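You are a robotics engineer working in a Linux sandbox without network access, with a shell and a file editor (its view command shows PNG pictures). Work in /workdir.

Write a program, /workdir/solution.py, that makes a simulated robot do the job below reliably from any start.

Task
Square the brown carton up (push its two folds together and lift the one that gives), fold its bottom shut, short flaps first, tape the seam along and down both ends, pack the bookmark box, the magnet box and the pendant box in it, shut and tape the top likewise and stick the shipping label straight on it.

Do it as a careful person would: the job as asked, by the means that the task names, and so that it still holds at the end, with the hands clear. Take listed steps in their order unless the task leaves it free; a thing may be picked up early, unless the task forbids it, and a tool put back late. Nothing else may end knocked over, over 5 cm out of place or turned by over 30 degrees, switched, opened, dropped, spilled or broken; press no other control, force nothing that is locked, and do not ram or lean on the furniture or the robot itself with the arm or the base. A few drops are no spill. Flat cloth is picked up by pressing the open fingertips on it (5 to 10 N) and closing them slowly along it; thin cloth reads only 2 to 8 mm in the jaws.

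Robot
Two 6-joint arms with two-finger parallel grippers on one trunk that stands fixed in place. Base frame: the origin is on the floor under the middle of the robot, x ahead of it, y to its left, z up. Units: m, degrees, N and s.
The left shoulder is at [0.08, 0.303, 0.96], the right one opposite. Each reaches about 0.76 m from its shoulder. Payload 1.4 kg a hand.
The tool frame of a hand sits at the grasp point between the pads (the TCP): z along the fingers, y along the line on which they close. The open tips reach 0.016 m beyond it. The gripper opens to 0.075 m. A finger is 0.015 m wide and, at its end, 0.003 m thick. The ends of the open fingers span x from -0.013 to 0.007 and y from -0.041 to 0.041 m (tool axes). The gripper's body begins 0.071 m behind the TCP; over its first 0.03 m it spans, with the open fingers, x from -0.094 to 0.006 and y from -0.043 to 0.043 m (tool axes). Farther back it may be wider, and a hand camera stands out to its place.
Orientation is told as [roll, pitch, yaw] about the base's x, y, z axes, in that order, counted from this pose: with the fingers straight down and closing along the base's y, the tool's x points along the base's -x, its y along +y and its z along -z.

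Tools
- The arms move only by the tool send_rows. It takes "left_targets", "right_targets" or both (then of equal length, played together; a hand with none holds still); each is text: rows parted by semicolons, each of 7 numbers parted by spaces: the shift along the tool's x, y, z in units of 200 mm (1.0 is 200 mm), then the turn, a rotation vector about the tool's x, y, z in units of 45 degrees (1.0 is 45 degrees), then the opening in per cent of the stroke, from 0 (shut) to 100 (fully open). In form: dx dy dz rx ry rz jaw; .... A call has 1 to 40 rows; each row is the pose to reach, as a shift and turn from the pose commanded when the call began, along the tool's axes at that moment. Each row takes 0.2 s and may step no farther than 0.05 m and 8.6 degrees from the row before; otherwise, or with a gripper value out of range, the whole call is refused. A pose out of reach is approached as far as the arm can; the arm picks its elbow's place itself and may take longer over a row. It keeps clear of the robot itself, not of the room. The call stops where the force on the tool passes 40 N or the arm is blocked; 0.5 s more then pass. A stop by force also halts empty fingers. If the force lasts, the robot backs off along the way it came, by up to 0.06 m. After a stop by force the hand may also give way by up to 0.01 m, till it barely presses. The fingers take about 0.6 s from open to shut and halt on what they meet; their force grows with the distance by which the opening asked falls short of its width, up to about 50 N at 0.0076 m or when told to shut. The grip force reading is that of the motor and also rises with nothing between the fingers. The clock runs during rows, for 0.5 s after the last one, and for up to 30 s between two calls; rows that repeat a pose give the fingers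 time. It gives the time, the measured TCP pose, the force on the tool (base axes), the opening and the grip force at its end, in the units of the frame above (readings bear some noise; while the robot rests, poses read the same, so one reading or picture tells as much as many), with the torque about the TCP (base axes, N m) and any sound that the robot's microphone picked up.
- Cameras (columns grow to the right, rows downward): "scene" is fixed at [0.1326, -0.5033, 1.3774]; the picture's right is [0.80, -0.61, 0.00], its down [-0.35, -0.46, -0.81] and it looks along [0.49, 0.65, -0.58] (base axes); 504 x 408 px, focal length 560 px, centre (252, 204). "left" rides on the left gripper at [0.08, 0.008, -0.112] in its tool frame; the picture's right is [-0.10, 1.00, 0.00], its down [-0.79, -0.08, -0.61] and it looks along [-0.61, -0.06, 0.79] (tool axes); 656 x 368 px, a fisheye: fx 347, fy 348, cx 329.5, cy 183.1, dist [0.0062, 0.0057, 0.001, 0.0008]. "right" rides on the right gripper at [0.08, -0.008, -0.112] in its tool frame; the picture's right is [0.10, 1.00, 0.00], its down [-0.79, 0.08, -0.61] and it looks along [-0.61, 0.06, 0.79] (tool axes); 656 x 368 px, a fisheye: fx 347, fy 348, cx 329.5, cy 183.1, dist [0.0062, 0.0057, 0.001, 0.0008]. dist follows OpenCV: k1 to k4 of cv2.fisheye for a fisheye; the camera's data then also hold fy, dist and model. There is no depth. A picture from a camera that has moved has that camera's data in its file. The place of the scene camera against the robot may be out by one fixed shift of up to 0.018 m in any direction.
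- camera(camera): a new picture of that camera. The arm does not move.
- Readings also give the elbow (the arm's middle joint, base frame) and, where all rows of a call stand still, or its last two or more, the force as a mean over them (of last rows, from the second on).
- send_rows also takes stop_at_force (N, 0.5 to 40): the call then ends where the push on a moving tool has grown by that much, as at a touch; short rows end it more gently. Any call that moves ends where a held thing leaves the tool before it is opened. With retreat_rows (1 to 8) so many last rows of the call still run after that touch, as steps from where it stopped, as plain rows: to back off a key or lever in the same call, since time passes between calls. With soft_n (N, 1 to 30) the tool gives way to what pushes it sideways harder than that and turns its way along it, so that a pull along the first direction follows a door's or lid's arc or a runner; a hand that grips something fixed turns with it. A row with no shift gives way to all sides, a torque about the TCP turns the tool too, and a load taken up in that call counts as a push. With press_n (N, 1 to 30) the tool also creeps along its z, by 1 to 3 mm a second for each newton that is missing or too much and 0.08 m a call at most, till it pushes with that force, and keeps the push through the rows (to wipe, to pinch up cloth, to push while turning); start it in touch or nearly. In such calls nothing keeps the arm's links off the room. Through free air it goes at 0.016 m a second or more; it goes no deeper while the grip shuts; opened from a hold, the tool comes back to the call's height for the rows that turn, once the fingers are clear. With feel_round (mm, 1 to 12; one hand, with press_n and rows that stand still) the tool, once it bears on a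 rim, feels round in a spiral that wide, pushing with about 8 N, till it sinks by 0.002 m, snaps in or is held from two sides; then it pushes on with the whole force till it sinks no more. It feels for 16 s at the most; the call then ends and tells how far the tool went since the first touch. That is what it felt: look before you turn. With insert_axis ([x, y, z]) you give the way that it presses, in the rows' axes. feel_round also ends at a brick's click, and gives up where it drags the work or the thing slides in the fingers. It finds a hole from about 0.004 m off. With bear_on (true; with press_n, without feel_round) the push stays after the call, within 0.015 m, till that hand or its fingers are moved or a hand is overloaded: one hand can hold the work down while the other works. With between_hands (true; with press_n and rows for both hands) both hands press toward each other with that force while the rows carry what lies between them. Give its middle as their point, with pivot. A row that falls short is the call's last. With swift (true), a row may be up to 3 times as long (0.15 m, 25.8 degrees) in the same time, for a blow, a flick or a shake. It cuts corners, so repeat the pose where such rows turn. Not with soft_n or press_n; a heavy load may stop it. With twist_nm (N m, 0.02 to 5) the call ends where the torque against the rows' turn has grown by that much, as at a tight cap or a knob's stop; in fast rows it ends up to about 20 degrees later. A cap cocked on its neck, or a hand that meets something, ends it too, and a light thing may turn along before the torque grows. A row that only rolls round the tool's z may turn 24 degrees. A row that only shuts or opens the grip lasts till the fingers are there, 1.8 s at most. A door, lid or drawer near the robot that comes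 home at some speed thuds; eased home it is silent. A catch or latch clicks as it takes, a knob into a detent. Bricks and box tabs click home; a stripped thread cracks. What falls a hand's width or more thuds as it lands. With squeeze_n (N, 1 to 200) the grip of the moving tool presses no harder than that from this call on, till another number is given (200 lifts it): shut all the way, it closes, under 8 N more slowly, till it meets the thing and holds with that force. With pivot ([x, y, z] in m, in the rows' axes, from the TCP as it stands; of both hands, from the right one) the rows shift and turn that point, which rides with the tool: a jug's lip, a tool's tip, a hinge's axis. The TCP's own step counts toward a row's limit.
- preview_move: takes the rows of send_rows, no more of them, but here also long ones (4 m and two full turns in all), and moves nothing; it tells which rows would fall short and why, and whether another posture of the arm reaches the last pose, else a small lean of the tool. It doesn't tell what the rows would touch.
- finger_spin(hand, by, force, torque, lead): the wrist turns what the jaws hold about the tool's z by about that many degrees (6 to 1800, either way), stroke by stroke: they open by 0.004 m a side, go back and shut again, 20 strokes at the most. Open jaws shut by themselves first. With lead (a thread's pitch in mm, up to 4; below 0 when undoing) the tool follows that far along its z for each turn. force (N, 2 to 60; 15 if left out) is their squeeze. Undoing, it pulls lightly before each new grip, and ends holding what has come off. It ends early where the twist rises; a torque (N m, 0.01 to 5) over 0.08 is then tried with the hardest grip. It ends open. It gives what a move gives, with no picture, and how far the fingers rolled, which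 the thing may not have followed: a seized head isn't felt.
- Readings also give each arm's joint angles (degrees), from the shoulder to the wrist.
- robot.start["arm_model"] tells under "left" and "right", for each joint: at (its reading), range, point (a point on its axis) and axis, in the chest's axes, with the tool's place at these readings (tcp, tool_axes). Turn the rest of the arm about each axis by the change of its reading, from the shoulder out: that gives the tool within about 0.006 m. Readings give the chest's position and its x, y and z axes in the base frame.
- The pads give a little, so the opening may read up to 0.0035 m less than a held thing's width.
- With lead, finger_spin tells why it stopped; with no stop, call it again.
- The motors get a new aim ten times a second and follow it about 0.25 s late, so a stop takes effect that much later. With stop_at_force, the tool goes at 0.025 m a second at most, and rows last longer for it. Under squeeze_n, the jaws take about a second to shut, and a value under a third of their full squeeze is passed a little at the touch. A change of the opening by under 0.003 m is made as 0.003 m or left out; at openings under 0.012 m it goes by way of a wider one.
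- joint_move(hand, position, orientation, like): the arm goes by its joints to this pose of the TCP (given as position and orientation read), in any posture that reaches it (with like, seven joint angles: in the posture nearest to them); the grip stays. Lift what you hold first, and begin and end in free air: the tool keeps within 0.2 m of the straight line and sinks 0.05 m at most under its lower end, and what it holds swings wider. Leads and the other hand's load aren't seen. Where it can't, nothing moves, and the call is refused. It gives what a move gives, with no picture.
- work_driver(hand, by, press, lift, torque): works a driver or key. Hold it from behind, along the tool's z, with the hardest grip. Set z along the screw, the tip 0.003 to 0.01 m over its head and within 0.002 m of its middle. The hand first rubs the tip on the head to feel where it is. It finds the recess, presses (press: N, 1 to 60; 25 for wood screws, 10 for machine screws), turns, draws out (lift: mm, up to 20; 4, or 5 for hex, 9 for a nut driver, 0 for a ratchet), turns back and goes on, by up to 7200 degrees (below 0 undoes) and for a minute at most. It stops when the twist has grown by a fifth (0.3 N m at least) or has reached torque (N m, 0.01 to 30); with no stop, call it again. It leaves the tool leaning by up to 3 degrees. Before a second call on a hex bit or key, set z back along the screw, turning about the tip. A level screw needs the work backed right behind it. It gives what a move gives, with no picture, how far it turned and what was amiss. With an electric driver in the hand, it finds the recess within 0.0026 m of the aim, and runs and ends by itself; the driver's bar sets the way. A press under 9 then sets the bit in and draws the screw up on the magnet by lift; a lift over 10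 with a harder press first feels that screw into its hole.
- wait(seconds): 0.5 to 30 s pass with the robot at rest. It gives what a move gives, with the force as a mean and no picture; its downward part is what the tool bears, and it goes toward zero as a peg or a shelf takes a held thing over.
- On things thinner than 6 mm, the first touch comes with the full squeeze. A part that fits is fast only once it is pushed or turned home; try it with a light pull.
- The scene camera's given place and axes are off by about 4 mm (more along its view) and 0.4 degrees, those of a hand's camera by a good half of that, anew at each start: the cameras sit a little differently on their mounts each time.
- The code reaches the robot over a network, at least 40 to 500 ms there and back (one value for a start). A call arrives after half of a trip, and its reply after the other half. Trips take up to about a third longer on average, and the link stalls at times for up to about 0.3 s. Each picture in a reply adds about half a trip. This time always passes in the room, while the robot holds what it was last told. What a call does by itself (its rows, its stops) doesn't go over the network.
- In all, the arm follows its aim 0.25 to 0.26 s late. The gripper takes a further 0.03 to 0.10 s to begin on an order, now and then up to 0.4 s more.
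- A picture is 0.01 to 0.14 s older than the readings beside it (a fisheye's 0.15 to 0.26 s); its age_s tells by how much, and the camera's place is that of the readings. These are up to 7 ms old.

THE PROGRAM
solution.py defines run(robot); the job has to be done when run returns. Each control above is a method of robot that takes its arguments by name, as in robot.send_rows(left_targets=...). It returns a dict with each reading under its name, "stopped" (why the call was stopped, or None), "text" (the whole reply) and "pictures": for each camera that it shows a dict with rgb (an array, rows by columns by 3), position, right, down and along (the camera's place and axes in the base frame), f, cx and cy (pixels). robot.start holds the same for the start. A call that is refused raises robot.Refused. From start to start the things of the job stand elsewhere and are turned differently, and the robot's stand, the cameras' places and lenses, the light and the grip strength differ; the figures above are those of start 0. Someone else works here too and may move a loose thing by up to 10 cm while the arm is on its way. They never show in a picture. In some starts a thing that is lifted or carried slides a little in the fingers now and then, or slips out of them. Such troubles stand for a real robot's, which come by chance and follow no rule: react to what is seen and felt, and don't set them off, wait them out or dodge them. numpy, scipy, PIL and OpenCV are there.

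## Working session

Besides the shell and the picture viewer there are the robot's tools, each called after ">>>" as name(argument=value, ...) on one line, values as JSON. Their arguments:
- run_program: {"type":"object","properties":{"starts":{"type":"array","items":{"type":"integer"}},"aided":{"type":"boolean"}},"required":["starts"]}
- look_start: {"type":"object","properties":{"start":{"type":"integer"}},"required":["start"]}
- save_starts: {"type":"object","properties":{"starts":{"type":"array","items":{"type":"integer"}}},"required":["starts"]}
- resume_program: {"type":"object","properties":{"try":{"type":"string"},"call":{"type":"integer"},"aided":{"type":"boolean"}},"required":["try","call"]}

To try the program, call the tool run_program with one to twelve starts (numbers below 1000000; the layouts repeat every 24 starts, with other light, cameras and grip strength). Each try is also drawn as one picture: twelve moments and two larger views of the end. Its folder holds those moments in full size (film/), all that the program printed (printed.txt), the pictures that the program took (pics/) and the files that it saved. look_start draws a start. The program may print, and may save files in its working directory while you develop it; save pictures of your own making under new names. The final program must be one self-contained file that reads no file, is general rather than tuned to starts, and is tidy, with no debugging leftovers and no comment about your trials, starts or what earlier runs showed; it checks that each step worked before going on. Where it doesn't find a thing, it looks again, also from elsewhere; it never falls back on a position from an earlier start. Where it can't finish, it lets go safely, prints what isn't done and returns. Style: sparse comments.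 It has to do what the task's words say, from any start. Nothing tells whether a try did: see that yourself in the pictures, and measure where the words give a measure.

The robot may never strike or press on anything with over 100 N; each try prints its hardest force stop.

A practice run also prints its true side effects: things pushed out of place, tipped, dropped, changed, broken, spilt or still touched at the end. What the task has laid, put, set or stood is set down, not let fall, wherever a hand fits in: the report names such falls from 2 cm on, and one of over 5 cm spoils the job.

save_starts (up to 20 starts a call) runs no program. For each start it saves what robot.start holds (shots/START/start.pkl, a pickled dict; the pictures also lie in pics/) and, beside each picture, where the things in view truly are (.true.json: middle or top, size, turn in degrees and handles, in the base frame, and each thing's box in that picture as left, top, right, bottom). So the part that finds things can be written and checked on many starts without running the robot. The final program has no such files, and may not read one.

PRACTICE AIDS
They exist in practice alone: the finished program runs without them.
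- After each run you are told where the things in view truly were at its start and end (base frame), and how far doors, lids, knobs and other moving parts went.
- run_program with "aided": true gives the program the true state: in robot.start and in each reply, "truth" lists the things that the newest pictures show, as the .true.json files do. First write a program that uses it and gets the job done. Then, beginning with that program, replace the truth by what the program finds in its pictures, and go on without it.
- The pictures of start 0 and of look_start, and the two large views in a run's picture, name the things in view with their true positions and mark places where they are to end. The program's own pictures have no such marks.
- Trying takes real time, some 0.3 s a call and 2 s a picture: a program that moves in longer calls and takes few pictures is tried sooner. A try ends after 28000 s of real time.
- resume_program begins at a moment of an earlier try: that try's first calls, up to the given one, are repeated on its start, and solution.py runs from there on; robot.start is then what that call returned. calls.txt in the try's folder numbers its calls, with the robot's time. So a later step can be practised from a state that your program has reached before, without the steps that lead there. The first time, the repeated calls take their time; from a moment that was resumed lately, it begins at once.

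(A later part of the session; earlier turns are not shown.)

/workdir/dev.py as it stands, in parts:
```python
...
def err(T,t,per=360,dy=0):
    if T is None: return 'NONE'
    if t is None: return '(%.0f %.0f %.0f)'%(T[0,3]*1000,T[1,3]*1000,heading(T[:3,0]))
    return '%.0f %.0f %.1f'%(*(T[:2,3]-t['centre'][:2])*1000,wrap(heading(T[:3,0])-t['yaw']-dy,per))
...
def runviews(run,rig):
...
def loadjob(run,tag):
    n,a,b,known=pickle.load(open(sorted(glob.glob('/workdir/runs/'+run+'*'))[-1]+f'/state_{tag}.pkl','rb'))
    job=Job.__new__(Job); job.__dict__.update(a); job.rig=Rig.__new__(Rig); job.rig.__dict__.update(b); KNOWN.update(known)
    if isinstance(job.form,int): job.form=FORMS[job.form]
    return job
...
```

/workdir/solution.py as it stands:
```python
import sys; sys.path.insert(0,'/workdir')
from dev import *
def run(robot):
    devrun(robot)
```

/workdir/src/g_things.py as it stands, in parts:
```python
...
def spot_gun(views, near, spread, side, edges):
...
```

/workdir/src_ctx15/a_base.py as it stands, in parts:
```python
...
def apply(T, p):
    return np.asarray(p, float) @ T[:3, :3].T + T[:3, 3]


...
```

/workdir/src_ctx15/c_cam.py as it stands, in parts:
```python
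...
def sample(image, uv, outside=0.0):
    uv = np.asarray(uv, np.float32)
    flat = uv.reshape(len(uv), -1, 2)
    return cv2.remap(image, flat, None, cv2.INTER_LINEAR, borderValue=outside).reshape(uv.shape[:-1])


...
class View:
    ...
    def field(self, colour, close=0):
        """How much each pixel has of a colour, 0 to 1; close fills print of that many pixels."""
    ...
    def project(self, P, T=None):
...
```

```bash
cd /workdir && cat src/i_poses.py src/d_rig.py
```

```text
# ---------------------------------------------------------------- hand poses
# A carton frame lies on the table; its x runs along the seam to the robot's right, its y away from the robot.

TIP = vec(-0.003, 0, 0.016)
FOLD_TILT = {"left": 30, "right": 24}
FOLD_CORNER = {"left": 0.0028, "right": 0.0023}
FLOOR = 0.011


def up(T, height):
    return shifted(T, EZ * height)


def tip_at(point, R, spot=TIP):
    return pose(point - R @ spot, R)


def inward(C, hand):
    return -MIRROR[hand] * C[:3, 0]


def end_axes(C, hand, tilt, pitch, skew=0.0):
    """Shut fingers at the hand's end of the carton, tilted away from it and pitched toward the robot."""
    upright = aim(inward(C, hand) * sin(tilt) - EZ * cos(tilt), -C[:3, 1])
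    return rot(EZ, -MIRROR[hand] * skew) @ rot(C[:3, 0], pitch) @ upright


def at_fold(C, hand, along, height, extra_tilt=0.0):
    R = end_axes(C, hand, FOLD_TILT[hand] + extra_tilt, 20, 12)
    corner = (0.007, 0.003 * np.sign(R[:, 1] @ inward(C, hand)), 0.016)
    return tip_at(apply(C, (along, 0, height + FOLD_CORNER[hand])), R, corner)


def fold_at(angle):
    """Where the right fold stands, along and over the flat carton, with the end walls at this angle."""
    return 0.11 + 0.15 * cos(angle), 0.15 * (sin(angle) - sin(2))


def before_fold(C, hand, height, angle=2):
    along, raised = (FOLD_A - 0.011, 0) if hand == "left" else vec(0.016, 0) + fold_at(angle)
    return at_fold(C, hand, along, raised + height)


def on_flat(hand, along, across, pitch):
    """The shut fingers on top of the flat carton, in its frame."""
    return tip_at((along, across, np.interp(along, (FOLD_A, 0.04), (0.0068, 0.0122)) + 0.002), end_axes(np.eye(4), hand, 35, pitch))


def leaving_fold(C):
    return [at_fold(C, "left", along, height, 5) for along, height in ((-0.135, 0.04), (-0.17, 0.1), (-0.26, 0.16))]


def on_ridge(C, angle, force):
    """The right fingers on the raised fold while the end walls stand at this angle."""
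    point = apply(C, (0.1145 + 0.15 * cos(angle), 0, 0.007 + 0.15 * sin(angle)))
    slant = max(0, 115 - angle)
    push = -(EZ * cos(slant) + C[:3, 0] * sin(slant)) * force
    return pushing("right", tip_at(point, end_axes(C, "right", -40, 28), (-0.003, 0, 0.003)), (push, point))


def on_end(C, hand, across, height, pitch, force=0.0, off=0.0, weight=0.0):
    """One fingertip on an end wall; two of them make a hinge."""
    R, n = end_axes(C, hand, 37, pitch, 3), inward(C, hand)
    point = apply(C, (0, across, height)) - n * (HALF_L + off)
    T = tip_at(point, R, TIP + (0, 0.003 * np.sign(R[:, 1] @ n), 0))
    return pushing(hand, T, (n * force + EZ * weight / 2, point))


def racking(E, hand, shear, force=0.0, off=0.0):
    """A fingertip beside the middle of an end wall of the standing tube, whose long walls run askew by this angle."""
    s = MIRROR[hand]
    T = on_end(E @ pose(s * 0.11 * vec(cos(shear) - 1, sin(shear), 0)), hand, s * 0.035, 0.115, 22, off=off)
    point = apply(T, TIP)
    return pushing(hand, T, (unit((E[:3, 3] - point) * (1, 1, 0)) * force, point))


FINGER_RIDGES = np.vstack([chain((x, s * 0.003, 0.016), (back, s * 0.0143, -0.025), 21) - TIP
                           for x, back in ((0.006, 0.008), (-0.012, -0.05)) for s in (-1, 1)])


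def on_flap(hand, hinge, inside, angle, radius, R, force=0.0, off=0.0):
    """The fingers against the outside of a flap that has turned inward by this angle."""
    outside, outward = EZ * sin(angle) - inside * cos(angle), inside * sin(angle) + EZ * cos(angle)
    ridges = FINGER_RIDGES @ R.T
    deepest = (ridges[ridges @ outward < 0.075 - radius] @ outside).min()
    point = hinge + outward * radius + outside * (0.0035 + off)
    return pushing(hand, tip_at(point - outside * deepest, R), (-outside * force, point))


def on_short_flap(C, hand, deck, angle, force=0.0, off=0.0):
    n = inward(C, hand)
    R = end_axes(C, hand, np.interp(angle, (0, 60, 110, 140), (30, 25, 14, 3)), 20)
    return on_flap(hand, apply(C, (0, -0.012, deck - 0.0065)) - n * 0.11, n, angle, 0.057, R, force, off)


def on_long_flap(C, hand, deck, angle, force=0.0, off=0.0):
    """The left hand pushes the near flap, the right hand hooks the far one."""
    s = MIRROR[hand]
    R = end_axes(C, hand, 36, np.interp(angle, (0, 70), (33, 20)))
    hinge = apply(C, (s * np.interp(angle, (30, 80), (0, 0.012)), s * 0.075, deck - 0.0022))
    return on_flap(hand, hinge, -s * C[:3, 1], angle, 0.057, R, force, off)


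def astride(C, height, force=0.0, along=-0.07):
    """The open left fingers on both long flaps."""
    point = apply(C, (along, 0, height))
    return pushing("left", tip_at(point, aim(C[:3, 0] - EZ, -C[:3, 0]), (0.007, 0, 0.016)), (-EZ * force, point))


def steadying(C, height, style, force=0.0):
    """The shut left fingers on the top, out of the gun's way."""
    along, across, bearing, slope, roll = style
    ahead, point = C[:3, 0] * cos(bearing) - C[:3, 1] * sin(bearing), apply(C, (along, across, height))
    R = aim(ahead * cos(slope) - EZ * sin(slope), -ahead) @ rot(EZ, roll)
    return pushing("left", tip_at(point, R), (-EZ * force, point))


# The gun's frame lies on the table under it. It is turned with one grasp and worked with the other.
GUN_WEIGHT, GUN_MASS, ROLLER = 4.7, vec(0.025, -0.005, 0.026), vec(0.1415, -0.0505, 0.029)
TURNING = pose((-0.058, -0.018, 0.024), aim(EX * sin(25) - EZ * cos(25), -EX))
WORKING = pose((-0.046, -0.018, 0.024), aim(-EZ, EX))
GUN_GRASPS = [TURNING, WORKING] + [pose((-0.058, -0.018, 0.024), aim(EX * sin(a) - EZ * cos(a), -EX)) for a in (0, 40)]
GUN_BALLS = np.vstack([chain((-0.145, -0.018, 0.029, 0.017), (-0.02, -0.018, 0.029, 0.017), 6),
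                       [(0.037 + 0.03 * cos(a), 0.0075 + 0.03 * sin(a), 0.029, 0.029) for a in range(0, 360, 45)],
                       [(0.095, -0.035, 0.029, 0.029), (*ROLLER, 0.024)]])


def bearing_gun(G, grasp, *loads):
    return pushing("right", G @ grasp, (EZ * GUN_WEIGHT, apply(G, GUN_MASS)), *loads)


def upended(G, angle):
    """The gun raised about its nose."""
    return turned(G, apply(G, (0.15, 0, 0)) * (1, 1, 0) + EZ * TABLE, np.cross(EZ, G[:3, 0]), angle)


def by_handle(G, angle, side, tilt):
    """The hand on its handle's end meanwhile, tilted toward the nose."""
    return pose(apply(upended(G, angle), (-0.12, -0.018, 0.033)), aim(G[:3, 0] * sin(tilt) - EZ * cos(tilt), side * G[:3, 0]))


def rolling(C, along, height, lean):
    """The gun with its roller's axle at this place over the seam, its handle leaning to the left."""
    u = C[:3, 0]
    x, y = u * sin(lean) - EZ * cos(lean), u * cos(lean) + EZ * sin(lean)
    return tip_at(apply(C, (along, 0, height)), np.column_stack([x, y, np.cross(x, y)]), ROLLER)


def taping(C, along, height, lean, force=0.0, bearing=90.0, turn=0.0):
    """The right hand's pose for it; bearing tells from where the roller presses: 0 right, 90 above, 180 left."""
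    G = turned(rolling(C, along, height, lean), apply(C, (along, 0, 0)), EZ, turn)
    return bearing_gun(G, WORKING, (-(C[:3, 0] * cos(bearing) + EZ * sin(bearing)) * force, apply(G, ROLLER)))


def box_balls(name):
    size = BOXES[name][1]
    r = size[2] / 2
    xs, ys = [np.linspace(-1, 1, math.ceil(s / r / 2) + 1) * (s / 2 - 0.7 * r) for s in size[:2]]
    return np.array([(x, y, r, r) for x in xs for y in ys])


def box_grasp(name, turn, lean, offset=0.0):
    """The hand in a box's frame; it leans toward its camera's side and grips that much off the middle."""
    tips = 0.008 if name == "bookmark" else 0.012
    height = tips + 0.016 * cos(lean) + max(0.008 * sin(lean), -0.013 * sin(lean))
    return flat_pose(0, 0, turn, 0) @ pose((offset, 0, height), aim(-EZ * cos(lean) - EX * sin(lean), EX))


def pressing(point, bearing, tilt, side):
    """Shut fingers with the long edge of their tip on a level face."""
    ahead = vec(cos(bearing), sin(bearing), 0)
    return tip_at(point, aim(ahead * sin(tilt) - EZ * cos(tilt), side * np.cross(EZ, ahead)))


PACKING_OFFSET = 0.016
# Across the carton, the level set on, and the hand's tilt toward the robot, which lifts the wrist over the far flap.
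SEATS = {"bookmark": (0.041, FLOOR, 18), "magnet": (-0.023, FLOOR, 0), "pendant": (-0.016, FLOOR + 0.032, 0)}


def packing_way(C, name, lean):
    """Poses of the right hand from above the flaps down to the box's seat; the heel goes in before the camera."""
    across, floor, tilt = SEATS[name]
    held = box_grasp(name, 0, lean, PACKING_OFFSET)
    reach = BOXES[name][1] / 2
    height = floor + held[2, 3] * cos(tilt) + 0.6 * reach[1] * sin(tilt) + 0.4 * reach[0] * abs(sin(lean + 7))
    height = max(height, 0.047 - 0.1 * sin(tilt))
    keys = ((0.03, 0.005, 0.235, 18), (0.03, 0.003, 0.17, 8), (0.03, 0, 0.115, tilt / 2), (0.014, across * 0.8, 0.09, tilt),
            (0.014, across, max(0.072, height + 0.008), tilt), (PACKING_OFFSET, across, height, tilt))
    return [C @ pose((a, b, z), rot(EX, t) @ box_grasp(name, 0, -7)[:3, :3]) for a, b, z, t in keys]


LABEL_PLACE, LABEL_JAW = vec(0, -0.029, SHUT.height), 0.036


def label_axes(side, twist, pitch, roll=0.0):
    """The hand with its camera on either side; it twists within the pads' plane, so that the label only bends across."""
    return aim(EX * cos(pitch) - EZ * sin(pitch), side * EY) @ rot(EY, twist) @ rot(EZ, roll)


def peeling(label, side, twist, pitch, roll):
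    """The left hand's poses: before the label's free end, on it, and on the way out and up."""
    keys = ((0.047, 0.012), (0.03, 0), (0, 0), (0.032, 0.005), (0.06, 0.052), (0.06, 0.124))
    return [label @ tip_at((0.015 - LABEL_HALF[0] - out, 0, FEEDER_TOP + height),
                           label_axes(side, twist, pitch, roll * (0.3 + out / 0.08)), (0, 0, 0.016)) for out, height in keys]


def laying(C, side, twist):
    """Its poses as it lays the label on the near flap, and as it leaves."""
    keys = ((-0.045, 0.11), (-0.043, 0.067), (-0.05, 0.042), (-0.057, 0.015), (-0.09, 0.022), (-0.14, 0.07))
    return [C @ pose(LABEL_PLACE + (along, 0, height), label_axes(side, twist, 20)) for along, height in keys]
# ---------------------------------------------------------------- motion

class Rig:
    """Both arms, moved by absolute poses."""

    def __init__(self, robot):
        self.robot = robot
        self.cmd, self.asked, self.at, self.read, self.cast = {}, {}, {}, {}, {}
        self.offset = {h: np.zeros((2, 6)) for h in HANDS}
        self.mount = {c: np.eye(4) for c in HANDS + ("scene",)}
        self.held, self.gentle, self.heard = dict.fromkeys(HANDS, 0.0), set(), ""
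        self.take(robot.start)
        self.resync(*HANDS)
        self.jaw = {h: self.opening(h) for h in HANDS}

    def resync(self, *hands):
        for h in hands:
            self.cmd[h], self.asked[h] = self.at[h].copy(), self.read[h].copy()

    def corrected(self, hand, T, sign=1.0):
        """The true pose for a read one, or (sign -1) the pose to ask for."""
        q = solve_arm(hand, T)[0]
        fixed, sag = self.offset[hand]
        return arm_frames(hand, q + sign * (fixed + sag * levers(hand, q)))[-1] @ inv(arm_frames(hand, q)[-1]) @ T

    def recount(self):
        self.cmd = {h: self.corrected(h, self.asked[h]) for h in HANDS}
        self.take(self.last)

    def take(self, reply):
        if "left_position" in reply:
            self.last = reply
            self.heard += str(reply.get("heard") or "")
            for h in HANDS:
                self.read[h] = pose(reply[h + "_position"], from_rpy(reply[h + "_orientation"]))
                self.at[h] = self.corrected(h, self.read[h])
        return reply

    def opening(self, hand):
        return float(self.last[hand + "_opening"])

    def check_grips(self):
        for h, width in self.held.items():
            if self.jaw[h] == 0 and self.opening(h) < max(width - 0.005, width / 3):
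                self.held[h] = 0.0
                self.resync(*HANDS)
                raise Slipped(f"the {h} hand has lost its load")

    def force(self, hand):
        return np.array(self.last[hand + "_force"], float)

    def look(self, camera, data=None):
        if data is None:
            data = self.robot.camera(camera=camera)["pictures"][camera]
        view = View(data, self.cast.get(camera))
        self.cast.setdefault(camera, view.cast)
        view.name, view.given, view.read = camera, view.T.copy(), self.read.get(camera)
        if camera in HANDS:
            for part in hand_hulls(self.opening(camera)):
                view.hide_hull(apply(view.read, part))
        self.repose(view)
        for h in HANDS:
            if h != camera:
                view.hide_balls(arm_balls(h, self.at[h], self.opening(h)))
                view.hide_hull(apply(self.at[h], np.vstack(hand_hulls(self.opening(h)))))
        return view

    def repose(self, view):
        view.T = view.given @ self.mount[view.name]
        if view.name in HANDS:
            view.T = self.corrected(view.name, view.read) @ inv(view.read) @ view.T

    def wait(self, seconds):
        self.take(self.robot.wait(seconds=seconds))

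    def play(self, tracks, **options):
        """Send per-hand lists of (pose, opening), one entry a row."""
        emptied = {h for h in self.gentle & set(tracks) if not self.held[h]}
        if emptied:
            options, self.gentle = {"squeeze_n": 200, **options}, self.gentle - emptied
        n = max(len(t) for t in tracks.values())
        tracks = {h: list(t) + [t[-1]] * (n - len(t)) for h, t in tracks.items()}
        size = math.ceil(n / math.ceil(n / 40))
        for first in range(0, n, size):
            args, ends = {}, {}
            for h, track in tracks.items():
                rows, ask, back = [], self.asked[h], inv(self.asked[h])
                for T, jaw in track[first:first + size]:
                    if room(h, self.corrected(h, T, -1)) < 0: print("OUT OF REACH", h, solve_arm(h, T)[0].round())  # DEBUG
                    goal = within_reach(h, self.corrected(h, T, -1))
                    ask = blend(ask, goal, 1 / max(1.0, *np.divide(gap(ask, goal), (0.049, 8.5))))
                    D = back @ ask
                    row = [*D[:3, 3] / 0.2, *np.degrees(logm(D[:3, :3])) / 45, np.clip(jaw / STROKE * 100, 0, 100)]
                    rows.append(" ".join(f"{v:.5f}" for v in row))
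                args[h + "_targets"], ends[h] = "; ".join(rows), (T, ask, jaw)
            reply = self.take(self.robot.send_rows(**args, **options))
            for h, end in ends.items():
                self.cmd[h], self.asked[h], self.jaw[h] = end
            self.check_grips()
            if reply["stopped"]:
                self.wait(0.5)
                self.resync(*HANDS)
                return reply["stopped"]
            short = [h for h in HANDS if f"{h} hand out of reach" in reply["text"]]
            if short:
                self.resync(*short)
                return "out of reach"
        return None

    def move(self, speed=0.12, turn=35.0, hold=0, jaw=None, options=None, **paths):
        """Lead hands through lists of poses; lists of equal length are kept in step."""
        paths = {h: [self.cmd[h]] + (p if isinstance(p, list) else [p]) for h, p in paths.items()}
        legs = max(len(p) for p in paths.values())
        paths = {h: p + [p[-1]] * (legs - len(p)) for h, p in paths.items()}
        cost = [0.0]
        for i in range(1, legs):
            gaps = np.array([gap(p[i - 1], p[i]) for p in paths.values()])
            cost.append(cost[-1] + max(1e-6, (gaps / (min(speed * 0.2, 0.045), min(turn * 0.2, 8.0))).max()))
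        n = max(1, math.ceil(cost[-1]))
        marks = np.interp(np.arange(1, n + 1) * cost[-1] / n, cost, np.arange(legs))
        tracks = {}
        for h, p in paths.items():
            want = jaw.get(h, self.jaw[h]) if isinstance(jaw, dict) else self.jaw[h] if jaw is None else jaw
            tracks[h] = []
            for m in marks:
                i = min(int(m), legs - 2)
                tracks[h].append((blend(p[i], p[i + 1], m - i), want))
            tracks[h] += [tracks[h][-1]] * hold
        return self.play(tracks, **(options or {}))

    def grip(self, hand, squeeze):
        """Shut the jaws with this force; returns their opening."""
        self.play({hand: [(self.cmd[hand], 0.0)] * 7}, squeeze_n=squeeze)
        self.held[hand] = self.opening(hand)
        self.gentle.add(hand)
        return self.held[hand]

    def release(self, hand, width):
        self.play({hand: [(self.cmd[hand], width)] * 3})
        self.held[hand] = 0.0
```

```bash
cd /workdir && cat dev.py && cat go.sh sl.sh && ls runs/083_start52/pics | tail -22 && X="fit|gun|Stopped|Failed" W=200 ./sl.sh 083 52 12 | tail -20
```

```text
# development loader: everything in src/ in one namespace, plus logging against the truth
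import glob, pickle, json, os, sys, time, atexit, traceback
os.environ['OMP_NUM_THREADS']=os.environ['OPENBLAS_NUM_THREADS']='1'
for _f in sorted(glob.glob('/workdir/src/*.py')):
    exec(compile(open(_f).read(), _f, 'exec'))
cv2.setNumThreads(1)
np.set_printoptions(precision=3, suppress=True, linewidth=170)
KNOWN={}
def to_rpy(R): return Rotation.from_matrix(R @ DOWN).as_euler("xyz", degrees=True)
FORMS=[None,TUBE,TALL,UPTURNED,OPEN,SHUT,AJAR[UPTURNED],AJAR[SHUT],LYING]
def truth(reply):
    t = reply.get('truth') or []
    if isinstance(t, dict): t = t['things']
    d = {x['name'].replace('brown carton ', ''): x for x in t}
    KNOWN.update(d); return d
def start_truth(n):
    T = {}
    for s in (n % 24, n % 24 + 24):
        for c in ('scene', 'left', 'right'):
            f = f'/workdir/shots/{s}/pics/000_{c}.true.json'
            if os.path.exists(f):
                for t in json.load(open(f))['things']: T[t['name'].replace('brown carton ', '')] = t
    return T
def angles(d=None):
    d=KNOWN if d is None else d
    return ' '.join(f"{''.join(w[0] if w!='back' else 'k' for w in k.split()[:-1])}{'W' if k.endswith('wall') else ''}={v['now']:.0f}" for k, v in sorted(d.items()) if k=='left wall' or 'flap' in k and abs(v['now'])>2)
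def kframe(d=None):
    d=KNOWN if d is None else d
    l,r=vec(*d['left wall']['centre']),vec(*d['right wall']['centre'])
    u=unit(r-l); v=-unit(d['left wall']['axis']); v=unit(v-u*(u@v))
    return pose((l+r)/2,np.c_[u,v,np.cross(u,v)])
def err(T,t,per=360,dy=0):
    if T is None: return 'NONE'
    if t is None: return '(%.0f %.0f %.0f)'%(T[0,3]*1000,T[1,3]*1000,heading(T[:3,0]))
    return '%.0f %.0f %.1f'%(*(T[:2,3]-t['centre'][:2])*1000,wrap(heading(T[:3,0])-t['yaw']-dy,per))
def keep(v,name):
    pickle.dump(v.__dict__,open(name+'.pkl','wb')); cv2.imwrite(name+'.png',v.rgb[...,::-1])
def load(f):
    v=View.__new__(View); v.__dict__=pickle.load(open(f,'rb')); return v
def ortho(v,T,xr,yr,res=0.0005,grid=0.02):
    xs=np.arange(xr[0],xr[1],res);ys=np.arange(yr[1],yr[0],-res)
    P=np.stack([*np.meshgrid(xs,ys),np.zeros((len(ys),len(xs)))],-1)
    uv=v.project(apply(T,P)).astype(np.float32)
    return cv2.remap(v.rgb[...,::-1],uv[...,0],uv[...,1],cv2.INTER_CUBIC).copy()
class Counted:
    # counts calls, keeps the truth and the replies' texts
    def __init__(self,robot,n0=0):
        self._r=robot; self.n=n0; self.start=robot.start; self.Refused=robot.Refused; self.txt=open('texts.txt','w'); truth(robot.start)
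    def __getattr__(self,name):
        def call(**kw):
            self.n+=1
            r=getattr(self._r,name)(**kw); truth(r)
            odd={k:v for k,v in r.items() if not k.startswith(('left_','right_','chest')) and 'joints allow' not in k and k not in('t','stopped','text','pictures','truth','arm_model','stops so far') and v!='rip'}
            if r.get('stopped'): odd['stopped']=r['stopped']
            if name!='camera': self.txt.write(f'#{self.n} {name} '+r['text']+'\n'); self.txt.flush()
            if odd and name!='camera': print(f'   !#{self.n}',str(odd)[:200])
            return r
        return call
def st(rig, tag='', hands=HANDS):
    s = f"[#{rig.robot.n} {rig.last['t']:.0f}s] {tag}"
    for h in hands:
        s += f" | {h[0]} p={rig.at[h][:3,3]} e={((rig.at[h][:3, 3] - rig.cmd[h][:3, 3]) * 1000).round(0)} F={rig.force(h)} o={rig.opening(h)*1000:.1f}"
    print(s)
def save(job,tag):
    r=job.rig.robot; job.rig.robot=None; job.rig.__dict__.pop('seen',None)
    pickle.dump((r.n,{k:(FORMS.index(v) if k=='form' else v) for k,v in job.__dict__.items() if k!='rig'},job.rig.__dict__,dict(KNOWN)),open(f'state_{tag}.pkl','wb')); job.rig.robot=r
    print(f'== {tag} done at call {r.n}, {job.rig.last["t"]:.0f} s')
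def begin(robot,cls,resume=None):
    sys.stdout=open('log.txt','w',buffering=1)
    if not resume: return cls(Counted(robot))
    n,a,b,known=pickle.load(open(f'/workdir/runs/{resume[0]}/state_{resume[1]}.pkl','rb'))
    job=cls.__new__(cls); job.__dict__.update(a); job.rig=Rig.__new__(Rig); job.rig.__dict__.update(b); job.rig.robot=Counted(robot,n); KNOWN.update(known)
    if isinstance(job.form,int): job.form=FORMS[job.form]
    return job
def report(job):
    s='   '
    K=KNOWN
    if job.carton is not None and job.form is None: s+='flat '+err(job.carton,K.get('brown carton'))
    elif job.carton is not None:
        try:
            T=kframe(); d=apply(inv(job.carton),T[:3,3])*1000
            s+='carton true-in-frame %s yaw %.1f z-axis %s'%(d.round(0),wrap(heading(T[:3,0])-heading(job.carton[:3,0]),180),T[:3,2].round(2))
        except Exception as e: s+=repr(e)
    s+=' '+angles()+' | '+' '.join(k[0]+' '+err(T,K.get(k+' box'),90)+' |' for k,T in job.boxes.items())+' gun '+err(job.gun,K.get('red tape gun'))
    print(s)
def devrun(robot,resume=None,upto=99,before=None):
    job=begin(robot,Job,resume); job.report=None; del job.report
    first=0 if not resume else int(resume[1])+1
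    try:
        if before: before(job)
        for i,(name,step) in enumerate(job.steps()):
            if first<=i<=upto:
                t=time.process_time(); print('--',i,name,time.strftime('%H:%M:%S'))
                job.attempt(step); job.rig.look('scene'); report(job); print('   cpu %.0f'%(time.process_time()-t)); save(job,str(i))
    except Exception:
        print('\n'.join(l for l in traceback.format_exc().splitlines() if l.startswith('  File') or not l.startswith(' '))[-700:]); st(job.rig,'END'); job.rig.look('scene'); report(job)
    return job
def picview(png,cast=None):
    d=json.load(open(png[:-4]+'.json')); d['rgb']=cv2.imread(png)[...,::-1]
    return View(d,cast)
def runviews(run,rig):
    # (name, view) for every picture of a run, posed as the rig would
    import re
    R=sorted(glob.glob('/workdir/runs/'+run+'*'))[-1]; reads=[]
    for blk in re.split(r'(?m)^#',open(R+'/texts.txt').read())[1:]:
        g=lambda k:eval(re.search(k+r': (.*)',blk)[1])
        reads.append({h:(pose(g(h+'_position'),from_rpy(g(h+'_orientation'))),g(h+'_opening')) for h in HANDS})
    for f in sorted(glob.glob(R+'/pics/*.png'),key=lambda f:int(os.path.basename(f).split('_')[0])):
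        cam=f[:-4].split('_')[-1]
        if cam=='scene': continue
        d=json.load(open(f[:-4]+'.json')); d['rgb']=cv2.imread(f)[...,::-1]
        r=min(reads,key=lambda r:norm(apply(r[cam][0],(0.08,-0.008*MIRROR[cam],-0.112))-d['position']))
        for h in HANDS: rig.read[h]=r[h][0]; rig.at[h]=rig.corrected(h,r[h][0]); rig.last[h+'_opening']=r[h][1]
        yield os.path.basename(f)[:-4],rig.look(cam,d)
def loadjob(run,tag):
    n,a,b,known=pickle.load(open(sorted(glob.glob('/workdir/runs/'+run+'*'))[-1]+f'/state_{tag}.pkl','rb'))
    job=Job.__new__(Job); job.__dict__.update(a); job.rig=Rig.__new__(Rig); job.rig.__dict__.update(b); KNOWN.update(known)
    if isinstance(job.form,int): job.form=FORMS[job.form]
    return job
def overlay(v,P,name):
    im=v.rgb[...,::-1].copy(); im[v.hidden>0.5]//=2
    for u in v.project(P): cv2.circle(im,(int(round(u[0]*16)),int(round(u[1]*16))),12,(0,255,0),-1,shift=4)
    cv2.imwrite(name,im)
def surveyed(run,start):
    # calibrate offline on the survey pictures of a run
    class R: pass
    r=R(); r.start=pickle.load(open(f'/workdir/shots/{start%24}/start.pkl','rb')); rig=Rig(r)
    named=list(runviews(f'{run}_start{start}',rig))[:26]; views=[v for _,v in named]
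    T,ok=adjust(rig,views[:22],spot_flat(views[:3]))
    for v in views: rig.repose(v)
    return rig,named,T
#!/bin/bash
# go.sh [rundir tag [upto]]
cd /workdir
if [ -z "$1" ]; then A=""; else R=$(basename $(ls -d runs/$1_* | head -1)); [ -n "$4" ] && R=$1_start$4; A=",('$R','$2'),${3:-99}"; python3 -c "
import sys; sys.path.insert(0,'/workdir')
from dev import *
print('$R call',pickle.load(open('/workdir/runs/$R/state_$2.pkl','rb'))[0])"; fi
cat > solution.py <<E
import sys; sys.path.insert(0,'/workdir')
from dev import *
def run(robot):
    devrun(robot$A)
E
#!/bin/bash
# sl.sh RUN START [from-step] : compact log
cd /workdir; sed -n "/^-- ${3:-0} /,\$p" runs/$1_start$2/log.txt | grep -v "${X:-@@@}\|goal [1-7]\|'heard': 'rip\|'heard': 'snap\|      lW\|\[#.*([0-9]\|cpu \|calib\|/dev.py\|in attempt\|Traceback\|felt\|span" | sed 's/np.float64//g; s/  */ /g; s/ | [bmp] -\?[0-9].*gun/ gun/' | cut -c1-${W:-170} | tail -${T:-200}
652_scene.json
652_scene.png
655_right.json
655_right.png
662_right.json
662_right.png
665_right.json
665_right.png
668_right.json
668_right.png
669_scene.json
669_scene.png
672_right.json
672_right.png
673_scene.json
673_scene.png
676_right.json
676_right.png
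677_scene.json
677_scene.png
678_scene.json
678_scene.png
-- 12 putting the tape gun back 22:50:54
[#616 1282s] drag | l p=[0.367 0.278 1.033] e=[-0. -0. -2.] F=[1. 0.2 0.4] o=0.0 | r p=[ 0.377 -0.531 0.789] e=[-1. -0. -1.] F=[ 1.3 -0.3 -1.6] o=0.0
 File "/workdir/src/m_job.py", line 515, in <lambda>
 File "/workdir/src/l_gun.py", line 75, in turn_gun
 File "/workdir/src/l_gun.py", line 92, in drag_gun
 File "/workdir/src/l_gun.py", line 27, in locate_gun
 File "/workdir/src/j_place.py", line 179, in inspect
 File "/workdir/src/j_place.py", line 152, in seek
dev.Failed: the tape gun is not to be seen
[#635 1306s] END | l p=[0.367 0.278 1.033] e=[-0. -0. -2.] F=[ 0.6 0. -0.7] o=0.0 | r p=[ 0.315 -0.435 0.898] e=[-2. -0. -2.] F=[ 1.2 0.6 -0.4] o=0.0
 carton true-in-frame [-2. 1. 52.] yaw 0.7 z-axis [-1. -0. 0.] kb=90 kt=90 fb=90 ft=90 lb=90 lt=90 lW=89 rb=90 rt=90 | gun -187 -136 -166.0
```

```bash
cd /workdir && cat src/f_fit.py && cat src/k_boxes.py
```

```text
# ---------------------------------------------------------------- fitting shapes to pictures

GRID = 0.004


def level_map(views, fields, z, low, high):
    """Mean of the fields over the views on the level z, and how many views see each cell."""
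    xs, ys = np.arange(low[0], high[0], GRID), np.arange(low[1], high[1], GRID)
    cells = np.stack([*np.meshgrid(xs, ys), np.full((len(ys), len(xs)), z)], -1)
    total, seen = np.zeros((2,) + cells.shape[:2], np.float32)
    for view, field in zip(views, fields):
        uv = view.project(cells)
        free = sample(view.hidden, uv, 1.0) < 0.01
        total += free * sample(field, uv)
        seen += free
    return total / np.maximum(seen, 1), seen, cells


def search(views, colour, z, stencil, size, yaws, near=None, spread=0.0, gaps=1, unseen=0.4):
    """The flat pose at which stencil(x, y) (1 in, -1 out, else 0) best matches a colour, and its score."""
    if near is None:
        low, high = vec(-0.05, -0.95), vec(0.95, 0.7)
    else:
        low, high = near[:2] - spread - size, near[:2] + spread + size
    image, seen, cells = level_map(views, [v.field(colour, 5) for v in views], z, low, high)
    image = ((filled(image, gaps) - unseen) * (seen > 0)).astype(np.float32)
    allowed = 1.0 if near is None else np.abs(cells[..., :2] - near[:2]).max(-1) <= spread
    x, y = np.meshgrid(*[np.arange(-round(size / GRID), round(size / GRID) + 1) * GRID] * 2)
    best = (0.0, None)
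    for yaw in yaws:
        kernel = stencil(x * cos(yaw) + y * sin(yaw), y * cos(yaw) - x * sin(yaw)).astype(np.float32)
        kernel /= np.where(kernel > 0, kernel[kernel > 0].sum(), -kernel[kernel < 0].sum())
        score = cv2.filter2D(image, -1, kernel, borderType=cv2.BORDER_CONSTANT) * allowed
        cell = np.unravel_index(score.argmax(), score.shape)
        if score[cell] > best[0]:
            best = (float(score[cell]), flat_pose(*cells[cell][:2], yaw))
    return best[1], best[0]


def rectangle(x, y, half, rim=0.016):
    beyond = np.maximum(np.abs(x) - half[0], np.abs(y) - half[1])
    return (beyond < 0) * 1.0 - ((beyond > 0.004) & (beyond < 0.004 + rim))


def coverage(view, field, shrink):
    """A function that tells how well the hull of some points covers the field and nothing else."""
    weight = cv2.resize((field - 0.45) * (1 - view.hidden), None, fx=1 / shrink, fy=1 / shrink, interpolation=cv2.INTER_AREA)

    def score(points):
        mask, uv = np.zeros(weight.shape, np.uint8), np.clip(view.project(points), -500, 1200)
        cv2.fillConvexPoly(mask, cv2.convexHull((((uv + 0.5) / shrink - 0.5) * 16).astype(np.int32)), 1, shift=4)
        return float(weight[mask > 0].sum())

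    return score


def climb(score, x, moves):
    """The best score near x and where it is, by ever smaller moves."""
    best = score(x)
    for size in (4, 2, 1, 0.5):
        for _ in range(30):
            value, trial = highest((score(x + s * d), x + s * d) for s in (-size, size) for d in moves)
            if value <= best:
                break
            best, x = value, trial
    return best, x


def strand(a, b, *normals, step=0.006):
    """Rows (point, tangent, normal, second normal) along an edge, short of its ends."""
    a, b = np.asarray(a, float), np.asarray(b, float)
    n = max(3, int(norm(b - a) / step))
    return np.hstack([chain(a, b, n + 2)[1:-1], np.tile(np.r_[unit(b - a), normals[0], normals[-1]], (n, 1))])


def cuboid(low, high, step=0.006):
    rows, axes = [], np.eye(3)
    for k in range(3):
        i, j = (k + 1) % 3, (k + 2) % 3
        for si in (-1, 1):
            for sj in (-1, 1):
                a, b = np.array(low, float), np.array(high, float)
                a[i] = b[i] = high[i] if si > 0 else low[i]
                a[j] = b[j] = high[j] if sj > 0 else low[j]
                rows.append(strand(a, b, si * axes[i], sj * axes[j], step=step))
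    return np.vstack(rows)


def circle(centre, radius):
    out = np.array([(cos(a), sin(a), 0) for a in range(0, 360, 8)])
    return np.hstack([centre + radius * out, np.cross(EZ, out), out, out])


def trace(view, field, edges, T, reach, eye=None, groove=False):
    """Seek the outline's edges along their normals. Returns points, their pixels and normals, and the number tried."""
    eye = view.T if eye is None else eye
    toward = apply(np.linalg.inv(T), eye[:3, 3]) - edges[:, :3]
    facing = (toward * edges[:, 6:9]).sum(1) * (toward * edges[:, 9:]).sum(1)
    edges = edges[(facing < 0) | (edges[:, 6:9] == edges[:, 9:]).all(1)]
    if not len(edges):
        return np.zeros((0, 3)), np.zeros((0, 2)), np.zeros((0, 2)), 0
    uv, along, out = (view.project(apply(T, edges[:, :3] + 0.001 * d), eye)
                      for d in (0, edges[:, 3:6], edges[:, 6:9] + edges[:, 9:]))
    normal = (along - uv)[:, ::-1] * (1, -1)
    normal *= np.sign((normal * (out - uv)).sum(1, keepdims=True)) / (np.linalg.norm(normal, axis=1, keepdims=True) + 1e-9)
    steps = np.arange(-reach, reach + 0.01, 0.25)
    spots = uv[:, None] + steps[None, :, None] * normal[:, None]
    value = {d: sample(field, spots + d * normal[:, None]) for d in (-3, -1, 0, 1, 3)}
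    if groove:
        fall = np.minimum(value[-3], value[3]) - value[0]
    else:
        fall = value[-1] - value[1] + 0.25 * (value[-3] - value[3])
    free = sum(sample(view.hidden, spots + d * normal[:, None], 1.0) for d in (-3, 3)) < 0.01
    fall = fall * free
    at = (fall * (1 - 0.25 * np.abs(steps) / max(reach, 12))).argmax(1)
    rows = np.arange(len(at))
    good = (fall[rows, at] > 0.25) & (at > 0) & (at < len(steps) - 1)
    return edges[good, :3], spots[rows, at][good], normal[good], int(free[:, len(steps) // 2].sum())


def misfit(view, marks, T, eye=None):
    return ((view.project(apply(T, marks[0]), eye) - marks[1]) * marks[2]).sum(1)


def slid(T, x):
    """A pose on the table after a shift (mm), a turn (degrees) and perhaps a rise (mm)."""
    return T @ flat_pose(x[0] * 0.001, x[1] * 0.001, x[2], sum(x[3:4]) * 0.001)


def refine(views, fields, edges, T, reaches=(14, 8, 4, 3), rise=False):
    """Slide and turn a pose on the table till its outline fits. Also gives the share of the outline that does."""
    x, errors, tried = np.zeros(3 + rise), np.zeros(0), 0
    for reach in reaches:
        marks = [trace(v, f, edges, slid(T, x), reach) for v, f in zip(views, fields)]
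        fit = least_squares(lambda x: np.concatenate([misfit(v, m, slid(T, x)) for v, m in zip(views, marks)] + [x / 25]),
                            x, loss="cauchy", f_scale=max(1.0, reach / 4), max_nfev=25)
        x, errors, tried = fit.x, fit.fun[:-len(x)], sum(m[3] for m in marks)
    return slid(T, x), float((np.abs(errors) < 2).sum() / max(tried, 25))
# ---------------------------------------------------------------- moving the boxes

GENTLY = {"stop_at_force": 14}
PACKING_LEANS = (-7, 0, -14)
ALL_LEANS = (0, 12, -12, 24, -24, 36, 44, 50)


def box_jaw(name):
    return min(STROKE, BOXES[name][1][1] + 0.024)


def turns(name):
    return range(0, 360, 90 if name == "pendant" else 180)


def grasps(name, leans=ALL_LEANS):
    """Grasps (turn, lean, offset) of a box, the plainest first."""
    offsets = (0.0, -0.03, 0.03) if name == "bookmark" else (0.0,)
    return [(turn + twist, lean, offset) for twist in (0, -7, 7) for offset in offsets for lean in leans for turn in turns(name)]


class Boxes(Place):
    def ease(self, name, T, blocks, hand, grasp):
        H = T @ box_grasp(name, *grasp)
        return self.slack(hand, [H, up(H, 0.05)], blocks, box_jaw(name))

    def graspable(self, name, T, blocks, need=0.011, leans=ALL_LEANS):
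        return any(self.ease(name, T, blocks, h, grasp) > need for grasp in grasps(name, leans) for h in HANDS)

    def packable(self, name, T, blocks, need=0.011):
        """The right hand's grasp with which a box at T can go into the carton, or None."""
        options = [(turn, lean, PACKING_OFFSET) for lean in PACKING_LEANS for turn in turns(name)]
        grasp, value = first_good(options, lambda grasp: self.ease(name, T, blocks, "right", grasp), 0.011)
        return grasp if value > need else None

    def spot_test(self, name, keep_out, suits):
        """Whether a box may be left at a place: free, suitable, and in no other box's way."""
        blocks, balls = self.blocks(name), box_balls(name)
        others = [(rival, T, self.blocks(name, rival)) for rival, T in self.boxes.items() if rival != name]
        others = [entry for entry in others if self.graspable(*entry)]

        def test(S):
            there, here = placed(S, balls), [lying(S, BOXES[name][1])]
            return (self.on_table(S[:3, 3]) > 0.04 and beside(there, blocks) > 0.02 and beside(there, keep_out) > 0.008
                    and suits(S) and all(self.graspable(rival, T, rest + here) for rival, T, rest in others))

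        return test

    def carry(self, name, keep_out, suits):
        """Lift a box to the nearest place that suits; tells whether there is one."""
        T, blocks, test = self.boxes[name], self.blocks(name), self.spot_test(name, keep_out, suits)
        ways = {}
        for need in (0.009, 0.004):
            for hand, grasp in itertools.product(HANDS, grasps(name)):
                if (hand, grasp[1]) not in ways and self.ease(name, T, blocks, hand, grasp) > need:
                    ways[hand, grasp[1]] = grasp
        spots = [flat_pose(x, y, yaw) for x in np.arange(0.26, 0.62, 0.025) for y in np.arange(-0.6, self.wall, 0.025)
                 for yaw in range(0, turns(name)[1], 15)]
        for S in filter(test, sorted(spots, key=lambda S: norm(S[:3, 3] - T[:3, 3]))) if ways else ():
            for ((hand, _), grasp), turn in itertools.product(ways.items(), turns(name)):
                across = self.form is not None and hand == "left" and S[1, 3] < self.station[1, 3]
                if not across and self.ease(name, S, blocks, hand, (turn, *grasp[1:])) > 0.008:
                    self.rest(other(hand))
                    if self.pick(name, hand, grasp):
                        self.set_down(hand, name, S, S @ box_grasp(name, turn, *grasp[1:]))
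                    return True
        return False

    def drag_plan(self, T, top, balls, blocks, test):
        """A hand, its pose on a thing's top, and a place close by that passes the test and that it can drag the thing to."""
        def ease(S, hand, press):
            return self.slack(hand, [S @ press, up(S @ press, 0.04)], blocks)

        ways = [(h, pressing(top, bearing, tilt, side)) for h in HANDS for tilt in (40, 55)
                for bearing in range(0, 360, 20) for side in (1, -1)]
        ways = [way for way in ways if ease(T, *way) > 0.004]
        steps = np.arange(-0.14, 0.141, 0.02)
        moves = sorted(itertools.product(steps, steps, (0, -15, 15, -30, 30)), key=lambda m: math.hypot(m[0], m[1], m[2] * 0.002))
        close = min(0.008, beside(placed(T, balls), blocks) - 0.002)
        for x, y, turn in [m for m in moves if math.hypot(m[0], m[1]) > 0.03] if ways else ():
            S = shifted(turned(T, apply(T, top), EZ, turn), (x, y, 0))
            if all(beside(placed(blend(T, S, s), balls), blocks) > close for s in (0.25, 0.5, 0.75, 1)) and test(S):
                way, value = first_good(ways, lambda way: min(ease(blend(T, S, s), *way) for s in (0, 0.5, 1)), 0.012)
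                if value > 0.004:
                    return (*way, S)
        return None

    def drag(self, T, S, presses, force):
        """Slide a thing from T to S under the fingertips, whose poses on it are given for one hand or both."""
        def way(hand):
            A, M, B = [blend(T, S, s) @ presses[hand] for s in (0, 0.5, 1)]
            pull = (B[:3, 3] - A[:3, 3]) / max(gap(A, B)[0], 0.02) * force / 2
            keys = ((A, 0), (A, pull), (M, pull), (B, pull), (B, 0))
            return [A] + [pushing(hand, H, (along - EZ * force, apply(H, TIP))) for H, along in keys]

        self.rest(*[h for h in HANDS if h not in presses])
        for h, press in presses.items():
            self.travel(h, up(T @ press, 0.04), jaw=0.0)
        self.rig.move(speed=0.04, turn=15, hold=1, **{h: way(h) for h in presses})
        st(self.rig, "drag")  # DEBUG
        self.rig.move(speed=0.06, **{h: [up(S @ press, z) for z in (0, 0.04)] for h, press in presses.items()})

    def nudge_box(self, name, keep_out, suits):
        """Drag a box that no grasp can take; tells whether there is a place for it."""
        T, top = self.boxes[name], EZ * BOXES[name][1][2]
        plan = self.drag_plan(T, top, box_balls(name), self.blocks(name), self.spot_test(name, keep_out, suits))
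        if plan and self.locate(name, plan[0], T @ plan[1]):
            self.drag(self.boxes[name], plan[2], {plan[0]: plan[1]}, 6)
            self.boxes[name] = plan[2]
            self.locate(name, plan[0], plan[2] @ plan[1])
        return plan is not None

    def locate(self, name, hand, H):
        """Look at a box again; tells whether it still lies about where it was."""
        old, size = self.boxes[name], BOXES[name][1]
        new = self.inspect(lambda views: find_box(views, name, old[:3, 3]), name + " box", hand, H,
                           old[:3, 3] + EZ * size[2], box_jaw(name))
        turn = wrap(heading(new[:3, 0]) - heading(old[:3, 0]), turns(name)[1])
        self.boxes[name] = flat_pose(*new[:2, 3], heading(old[:3, 0]) + turn)
        return norm(new[:3, 3] - old[:3, 3]) < 0.015 and abs(turn) < 9

    def pick(self, name, hand, grasp):
        rig = self.rig
        if not self.locate(name, hand, self.boxes[name] @ box_grasp(name, *grasp)):
            return False
        H = self.boxes[name] @ box_grasp(name, *grasp)
        if self.ease(name, self.boxes[name], self.blocks(name), hand, grasp) < 0.002:
            return False
        self.travel(hand, up(H, 0.05), jaw=box_jaw(name))
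        if not rig.move(speed=0.05, hold=1, options=GENTLY, **{hand: H}):
            if abs(rig.grip(hand, 10) - BOXES[name][1][1]) < 0.006:
                self.load[hand] = placed(inv(box_grasp(name, *grasp)), box_balls(name))
                self.carried = (hand, name, self.boxes.pop(name), H)
                rig.move(speed=0.06, hold=1, **{hand: up(H, 0.04)})
                return True
        rig.release(hand, box_jaw(name))
        rig.move(**{hand: up(H, 0.06)})
        return False

    def set_down(self, hand, name, place, H):
        rig = self.rig
        self.travel(hand, up(H, 0.04))
        rig.move(speed=0.05, hold=1, options=GENTLY, **{hand: H})
        rig.release(hand, box_jaw(name))
        self.load[hand], self.carried, self.boxes[name] = None, None, place
        rig.move(**{hand: up(H, 0.06)})

    def clear_table(self, keep_out):
        """Move the boxes that lie in the way, or that the carton would hide, to where they can be fetched later."""
        standing = Block(up(self.station, OPEN.height / 2), OPEN.half + 0.008)

        def improve(name):
            T, now, later = self.boxes[name], self.blocks(name), self.blocks(name, "carton") + [standing]
            if beside(placed(T, box_balls(name)), keep_out) > 0 and self.graspable(name, T, later, 0.008):
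                return False
            return (self.carry(name, keep_out, lambda S: S[1, 3] < self.station[1, 3] and self.packable(name, S, later))
                    or self.carry(name, keep_out + [self.staging()], lambda S: self.graspable(name, S, later))
                    or self.carry(name, keep_out, lambda S: self.graspable(name, S, later))
                    or self.nudge_box(name, keep_out, lambda S: self.graspable(name, S, later))
                    or not self.graspable(name, T, now, 0.004) and self.nudge_box(name, [], lambda S: self.graspable(name, S, now)))

        for _ in range(10):
            if not any(map(improve, list(self.boxes))):
                break

    def staging(self):
        """Where the left hand passes boxes to the right one."""
        return Block(self.station @ pose((-0.2, -0.06, 0)), (0.1, 0.11, 0.05))

    def make_way(self, name):
        """Move a box that lies beside the named one or where that is to be passed on."""
        zones = [self.staging(), lying(self.boxes[name], BOXES[name][1] + 0.08)]
        for rival, T in list(self.boxes.items()):
            if rival != name and beside(placed(T, box_balls(rival)), zones) < 0:
                blocks = self.blocks(rival, name)
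                if any(self.carry(rival, some, lambda S: self.graspable(rival, S, blocks)) for some in (zones, zones[:1])
                       if beside(placed(T, box_balls(rival)), some) < 0):
                    return True
        return False

    def fetch(self, name):
        """Get a box into the right hand, by way of the table if need be; returns the grasp."""
        views = []
        for _ in range(12):
            T, blocks = self.boxes[name], self.blocks(name)
            grasp = self.packable(name, T, blocks, 0.004)

            def handy(S):
                return self.graspable(name, S, blocks, leans=ALL_LEANS[:3])

            if grasp:
                self.rest("left")
                if self.pick(name, "right", grasp):
                    return grasp
            elif not (self.carry(name, [], lambda S: self.packable(name, S, blocks)) or self.make_way(name)
                      or not handy(T) and (self.carry(name, [], handy) or self.nudge_box(name, [], handy))
                      or not self.graspable(name, T, blocks) and self.nudge_box(name, [], lambda S: self.graspable(name, S, blocks))):
                if len(views) > 1:
                    break
                hand = HANDS[int(T[1, 3] < self.station[1, 3])]
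                self.rest(other(hand))
                views += self.view_from(hand, T[:3, 3], avoid=views)
                self.boxes[name] = self.hunt(lambda views: find_box(views, name, T[:3, 3], 0.2), name + " box", T[:3, 3], views)
        raise Failed(f"the {name} box cannot be taken")

    def lies_inside(self, name):
        middle, views = apply(self.carton, (0, 0, 0.05)), []
        for _ in range(2):
            views += self.view_from("right", middle, (0.3, 0.36), (72, 90), avoid=views, show=apply(self.carton, INSIDE))
            if views and box_area(views[-1], name, self.carton) > 0.17:
                return True
        return False

    def pack(self, name):
        rig = self.rig
        for _ in range(3):
            if name not in self.boxes:
                break
            self.rest("left")
            self.measure("right")
            lean = self.fetch(name)[1]
            way = packing_way(self.carton, name, lean)
            self.travel("right", way[0])
            try:
                stop = rig.move(right=way[1:], speed=0.05, turn=20, hold=1, options=GENTLY)
            except Slipped:
                stop = None
            st(rig, "seat", ["right"]); rig.look("right")  # DEBUG
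            out = [T for T in way[::-1] if T[2, 3] > rig.at["right"][2, 3] + 0.005] or way[:1]
            if stop and rig.at["right"][2, 3] > way[-1][2, 3] + 0.012:
                rig.move(right=out, speed=0.06, turn=20)
                self.set_down(*self.carried)
            else:
                rig.release("right", BOXES[name][1][1] + 0.007)
                self.load["right"], self.carried = None, None
                rig.move(right=out, speed=0.06, turn=20)
        if name in self.boxes or not self.lies_inside(name):
            raise Failed(f"the {name} box does not go in")
```

```bash
cd /workdir && cat > t80.py <<'E'
from dev import *
import sys
ring=np.array([HUB+(r*cos(a),r*sin(a),0) for r in (0.018,0.03) for a in range(0,360,20)])
for run in sys.argv[1:]:
    job=loadjob(run,1); rig=job.rig
    for name,v in runviews(run,rig):
        if v.name!='right' or int(name.split('_')[0])<45: continue
        if v.T[1,3]>-0.3: continue
        T=spot_gun([v],vec(0.4,-0.5,0),0.3,1,GUN_EDGES)
        if T is None: continue
        uv=v.project(apply(T,ring)); seen=sample(v.hidden,uv,1.0)<0.01; red=sample(v.field('red',3),uv)
        print(run,name,err(T,None),seen.sum(),'%.2f'%(red[seen].mean() if seen.any() else -1))
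E
timeout 550 python3 t80.py 083_start52 083_start48 2>&1 | tail -50
```

```text
083_start52 200_right (514 -502 40) 36 1.00
083_start52 210_right (513 -504 40) 36 1.00
083_start52 266_right (512 -505 39) 24 1.00
083_start52 408_right (503 -452 -34) 31 1.00
083_start52 489_right (567 -442 -152) 33 1.00
083_start52 541_right (516 -498 40) 21 1.00
083_start52 592_right (516 -496 40) 0 -1.00
083_start52 603_right (522 -416 20) 9 0.11
083_start52 609_right (575 -394 20) 36 1.00
083_start52 620_right (523 -416 20) 9 0.00
083_start52 623_right (404 -496 -160) 0 -1.00
083_start52 627_right (573 -396 20) 36 1.00
083_start52 638_right (524 -416 20) 7 0.03
083_start52 641_right (405 -496 -160) 0 -1.00
083_start52 644_right (574 -398 21) 18 0.88
083_start48 080_right (624 -370 4) 2 1.00
083_start48 083_right (624 -371 4) 2 1.00
083_start48 097_right (564 -372 60) 0 -1.00
083_start48 174_right (564 -365 62) 12 1.00
083_start48 184_right (560 -366 59) 36 0.93
083_start48 197_right (561 -369 59) 36 0.97
083_start48 253_right (561 -366 59) 36 0.98
083_start48 260_right (566 -366 61) 29 1.00
083_start48 306_right (559 -371 60) 36 0.99
083_start48 351_right (558 -370 62) 36 1.00
083_start48 447_right (557 -372 62) 36 1.00
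083_start48 486_right (557 -372 62) 36 1.00
083_start48 536_right (557 -372 62) 36 1.00
083_start48 540_right (588 -374 105) 32 0.91
083_start48 543_right (559 -375 63) 21 1.00
083_start48 586_right (566 -364 62) 36 1.00
083_start48 595_right (570 -365 63) 22 0.90
083_start48 644_right (596 -303 61) 36 0.94
083_start48 676_right (595 -304 61) 36 0.97
083_start48 679_right (545 -477 -119) 0 -1.00
083_start48 682_right (599 -304 61) 0 -1.00
083_start48 688_right (597 -304 62) 2 1.00
083_start48 695_right (594 -305 64) 0 -1.00
083_start48 702_right (598 -304 62) 9 1.00
083_start48 705_right (596 -305 62) 0 -1.00
083_start48 711_right (597 -305 62) 2 1.00
083_start48 717_right (593 -305 64) 0 -1.00
083_start48 723_right (598 -304 62) 10 1.00
083_start48 726_right (592 -303 65) 2 0.00
083_start48 732_right (597 -305 62) 2 1.00
083_start48 740_right (600 -305 61) 14 1.00
083_start48 749_right (595 -305 62) 26 0.96
083_start48 760_right (566 -369 60) 0 -1.00
083_start48 808_right (558 -381 61) 0 -1.00
083_start48 819_right (629 -369 5) 2 1.00
```

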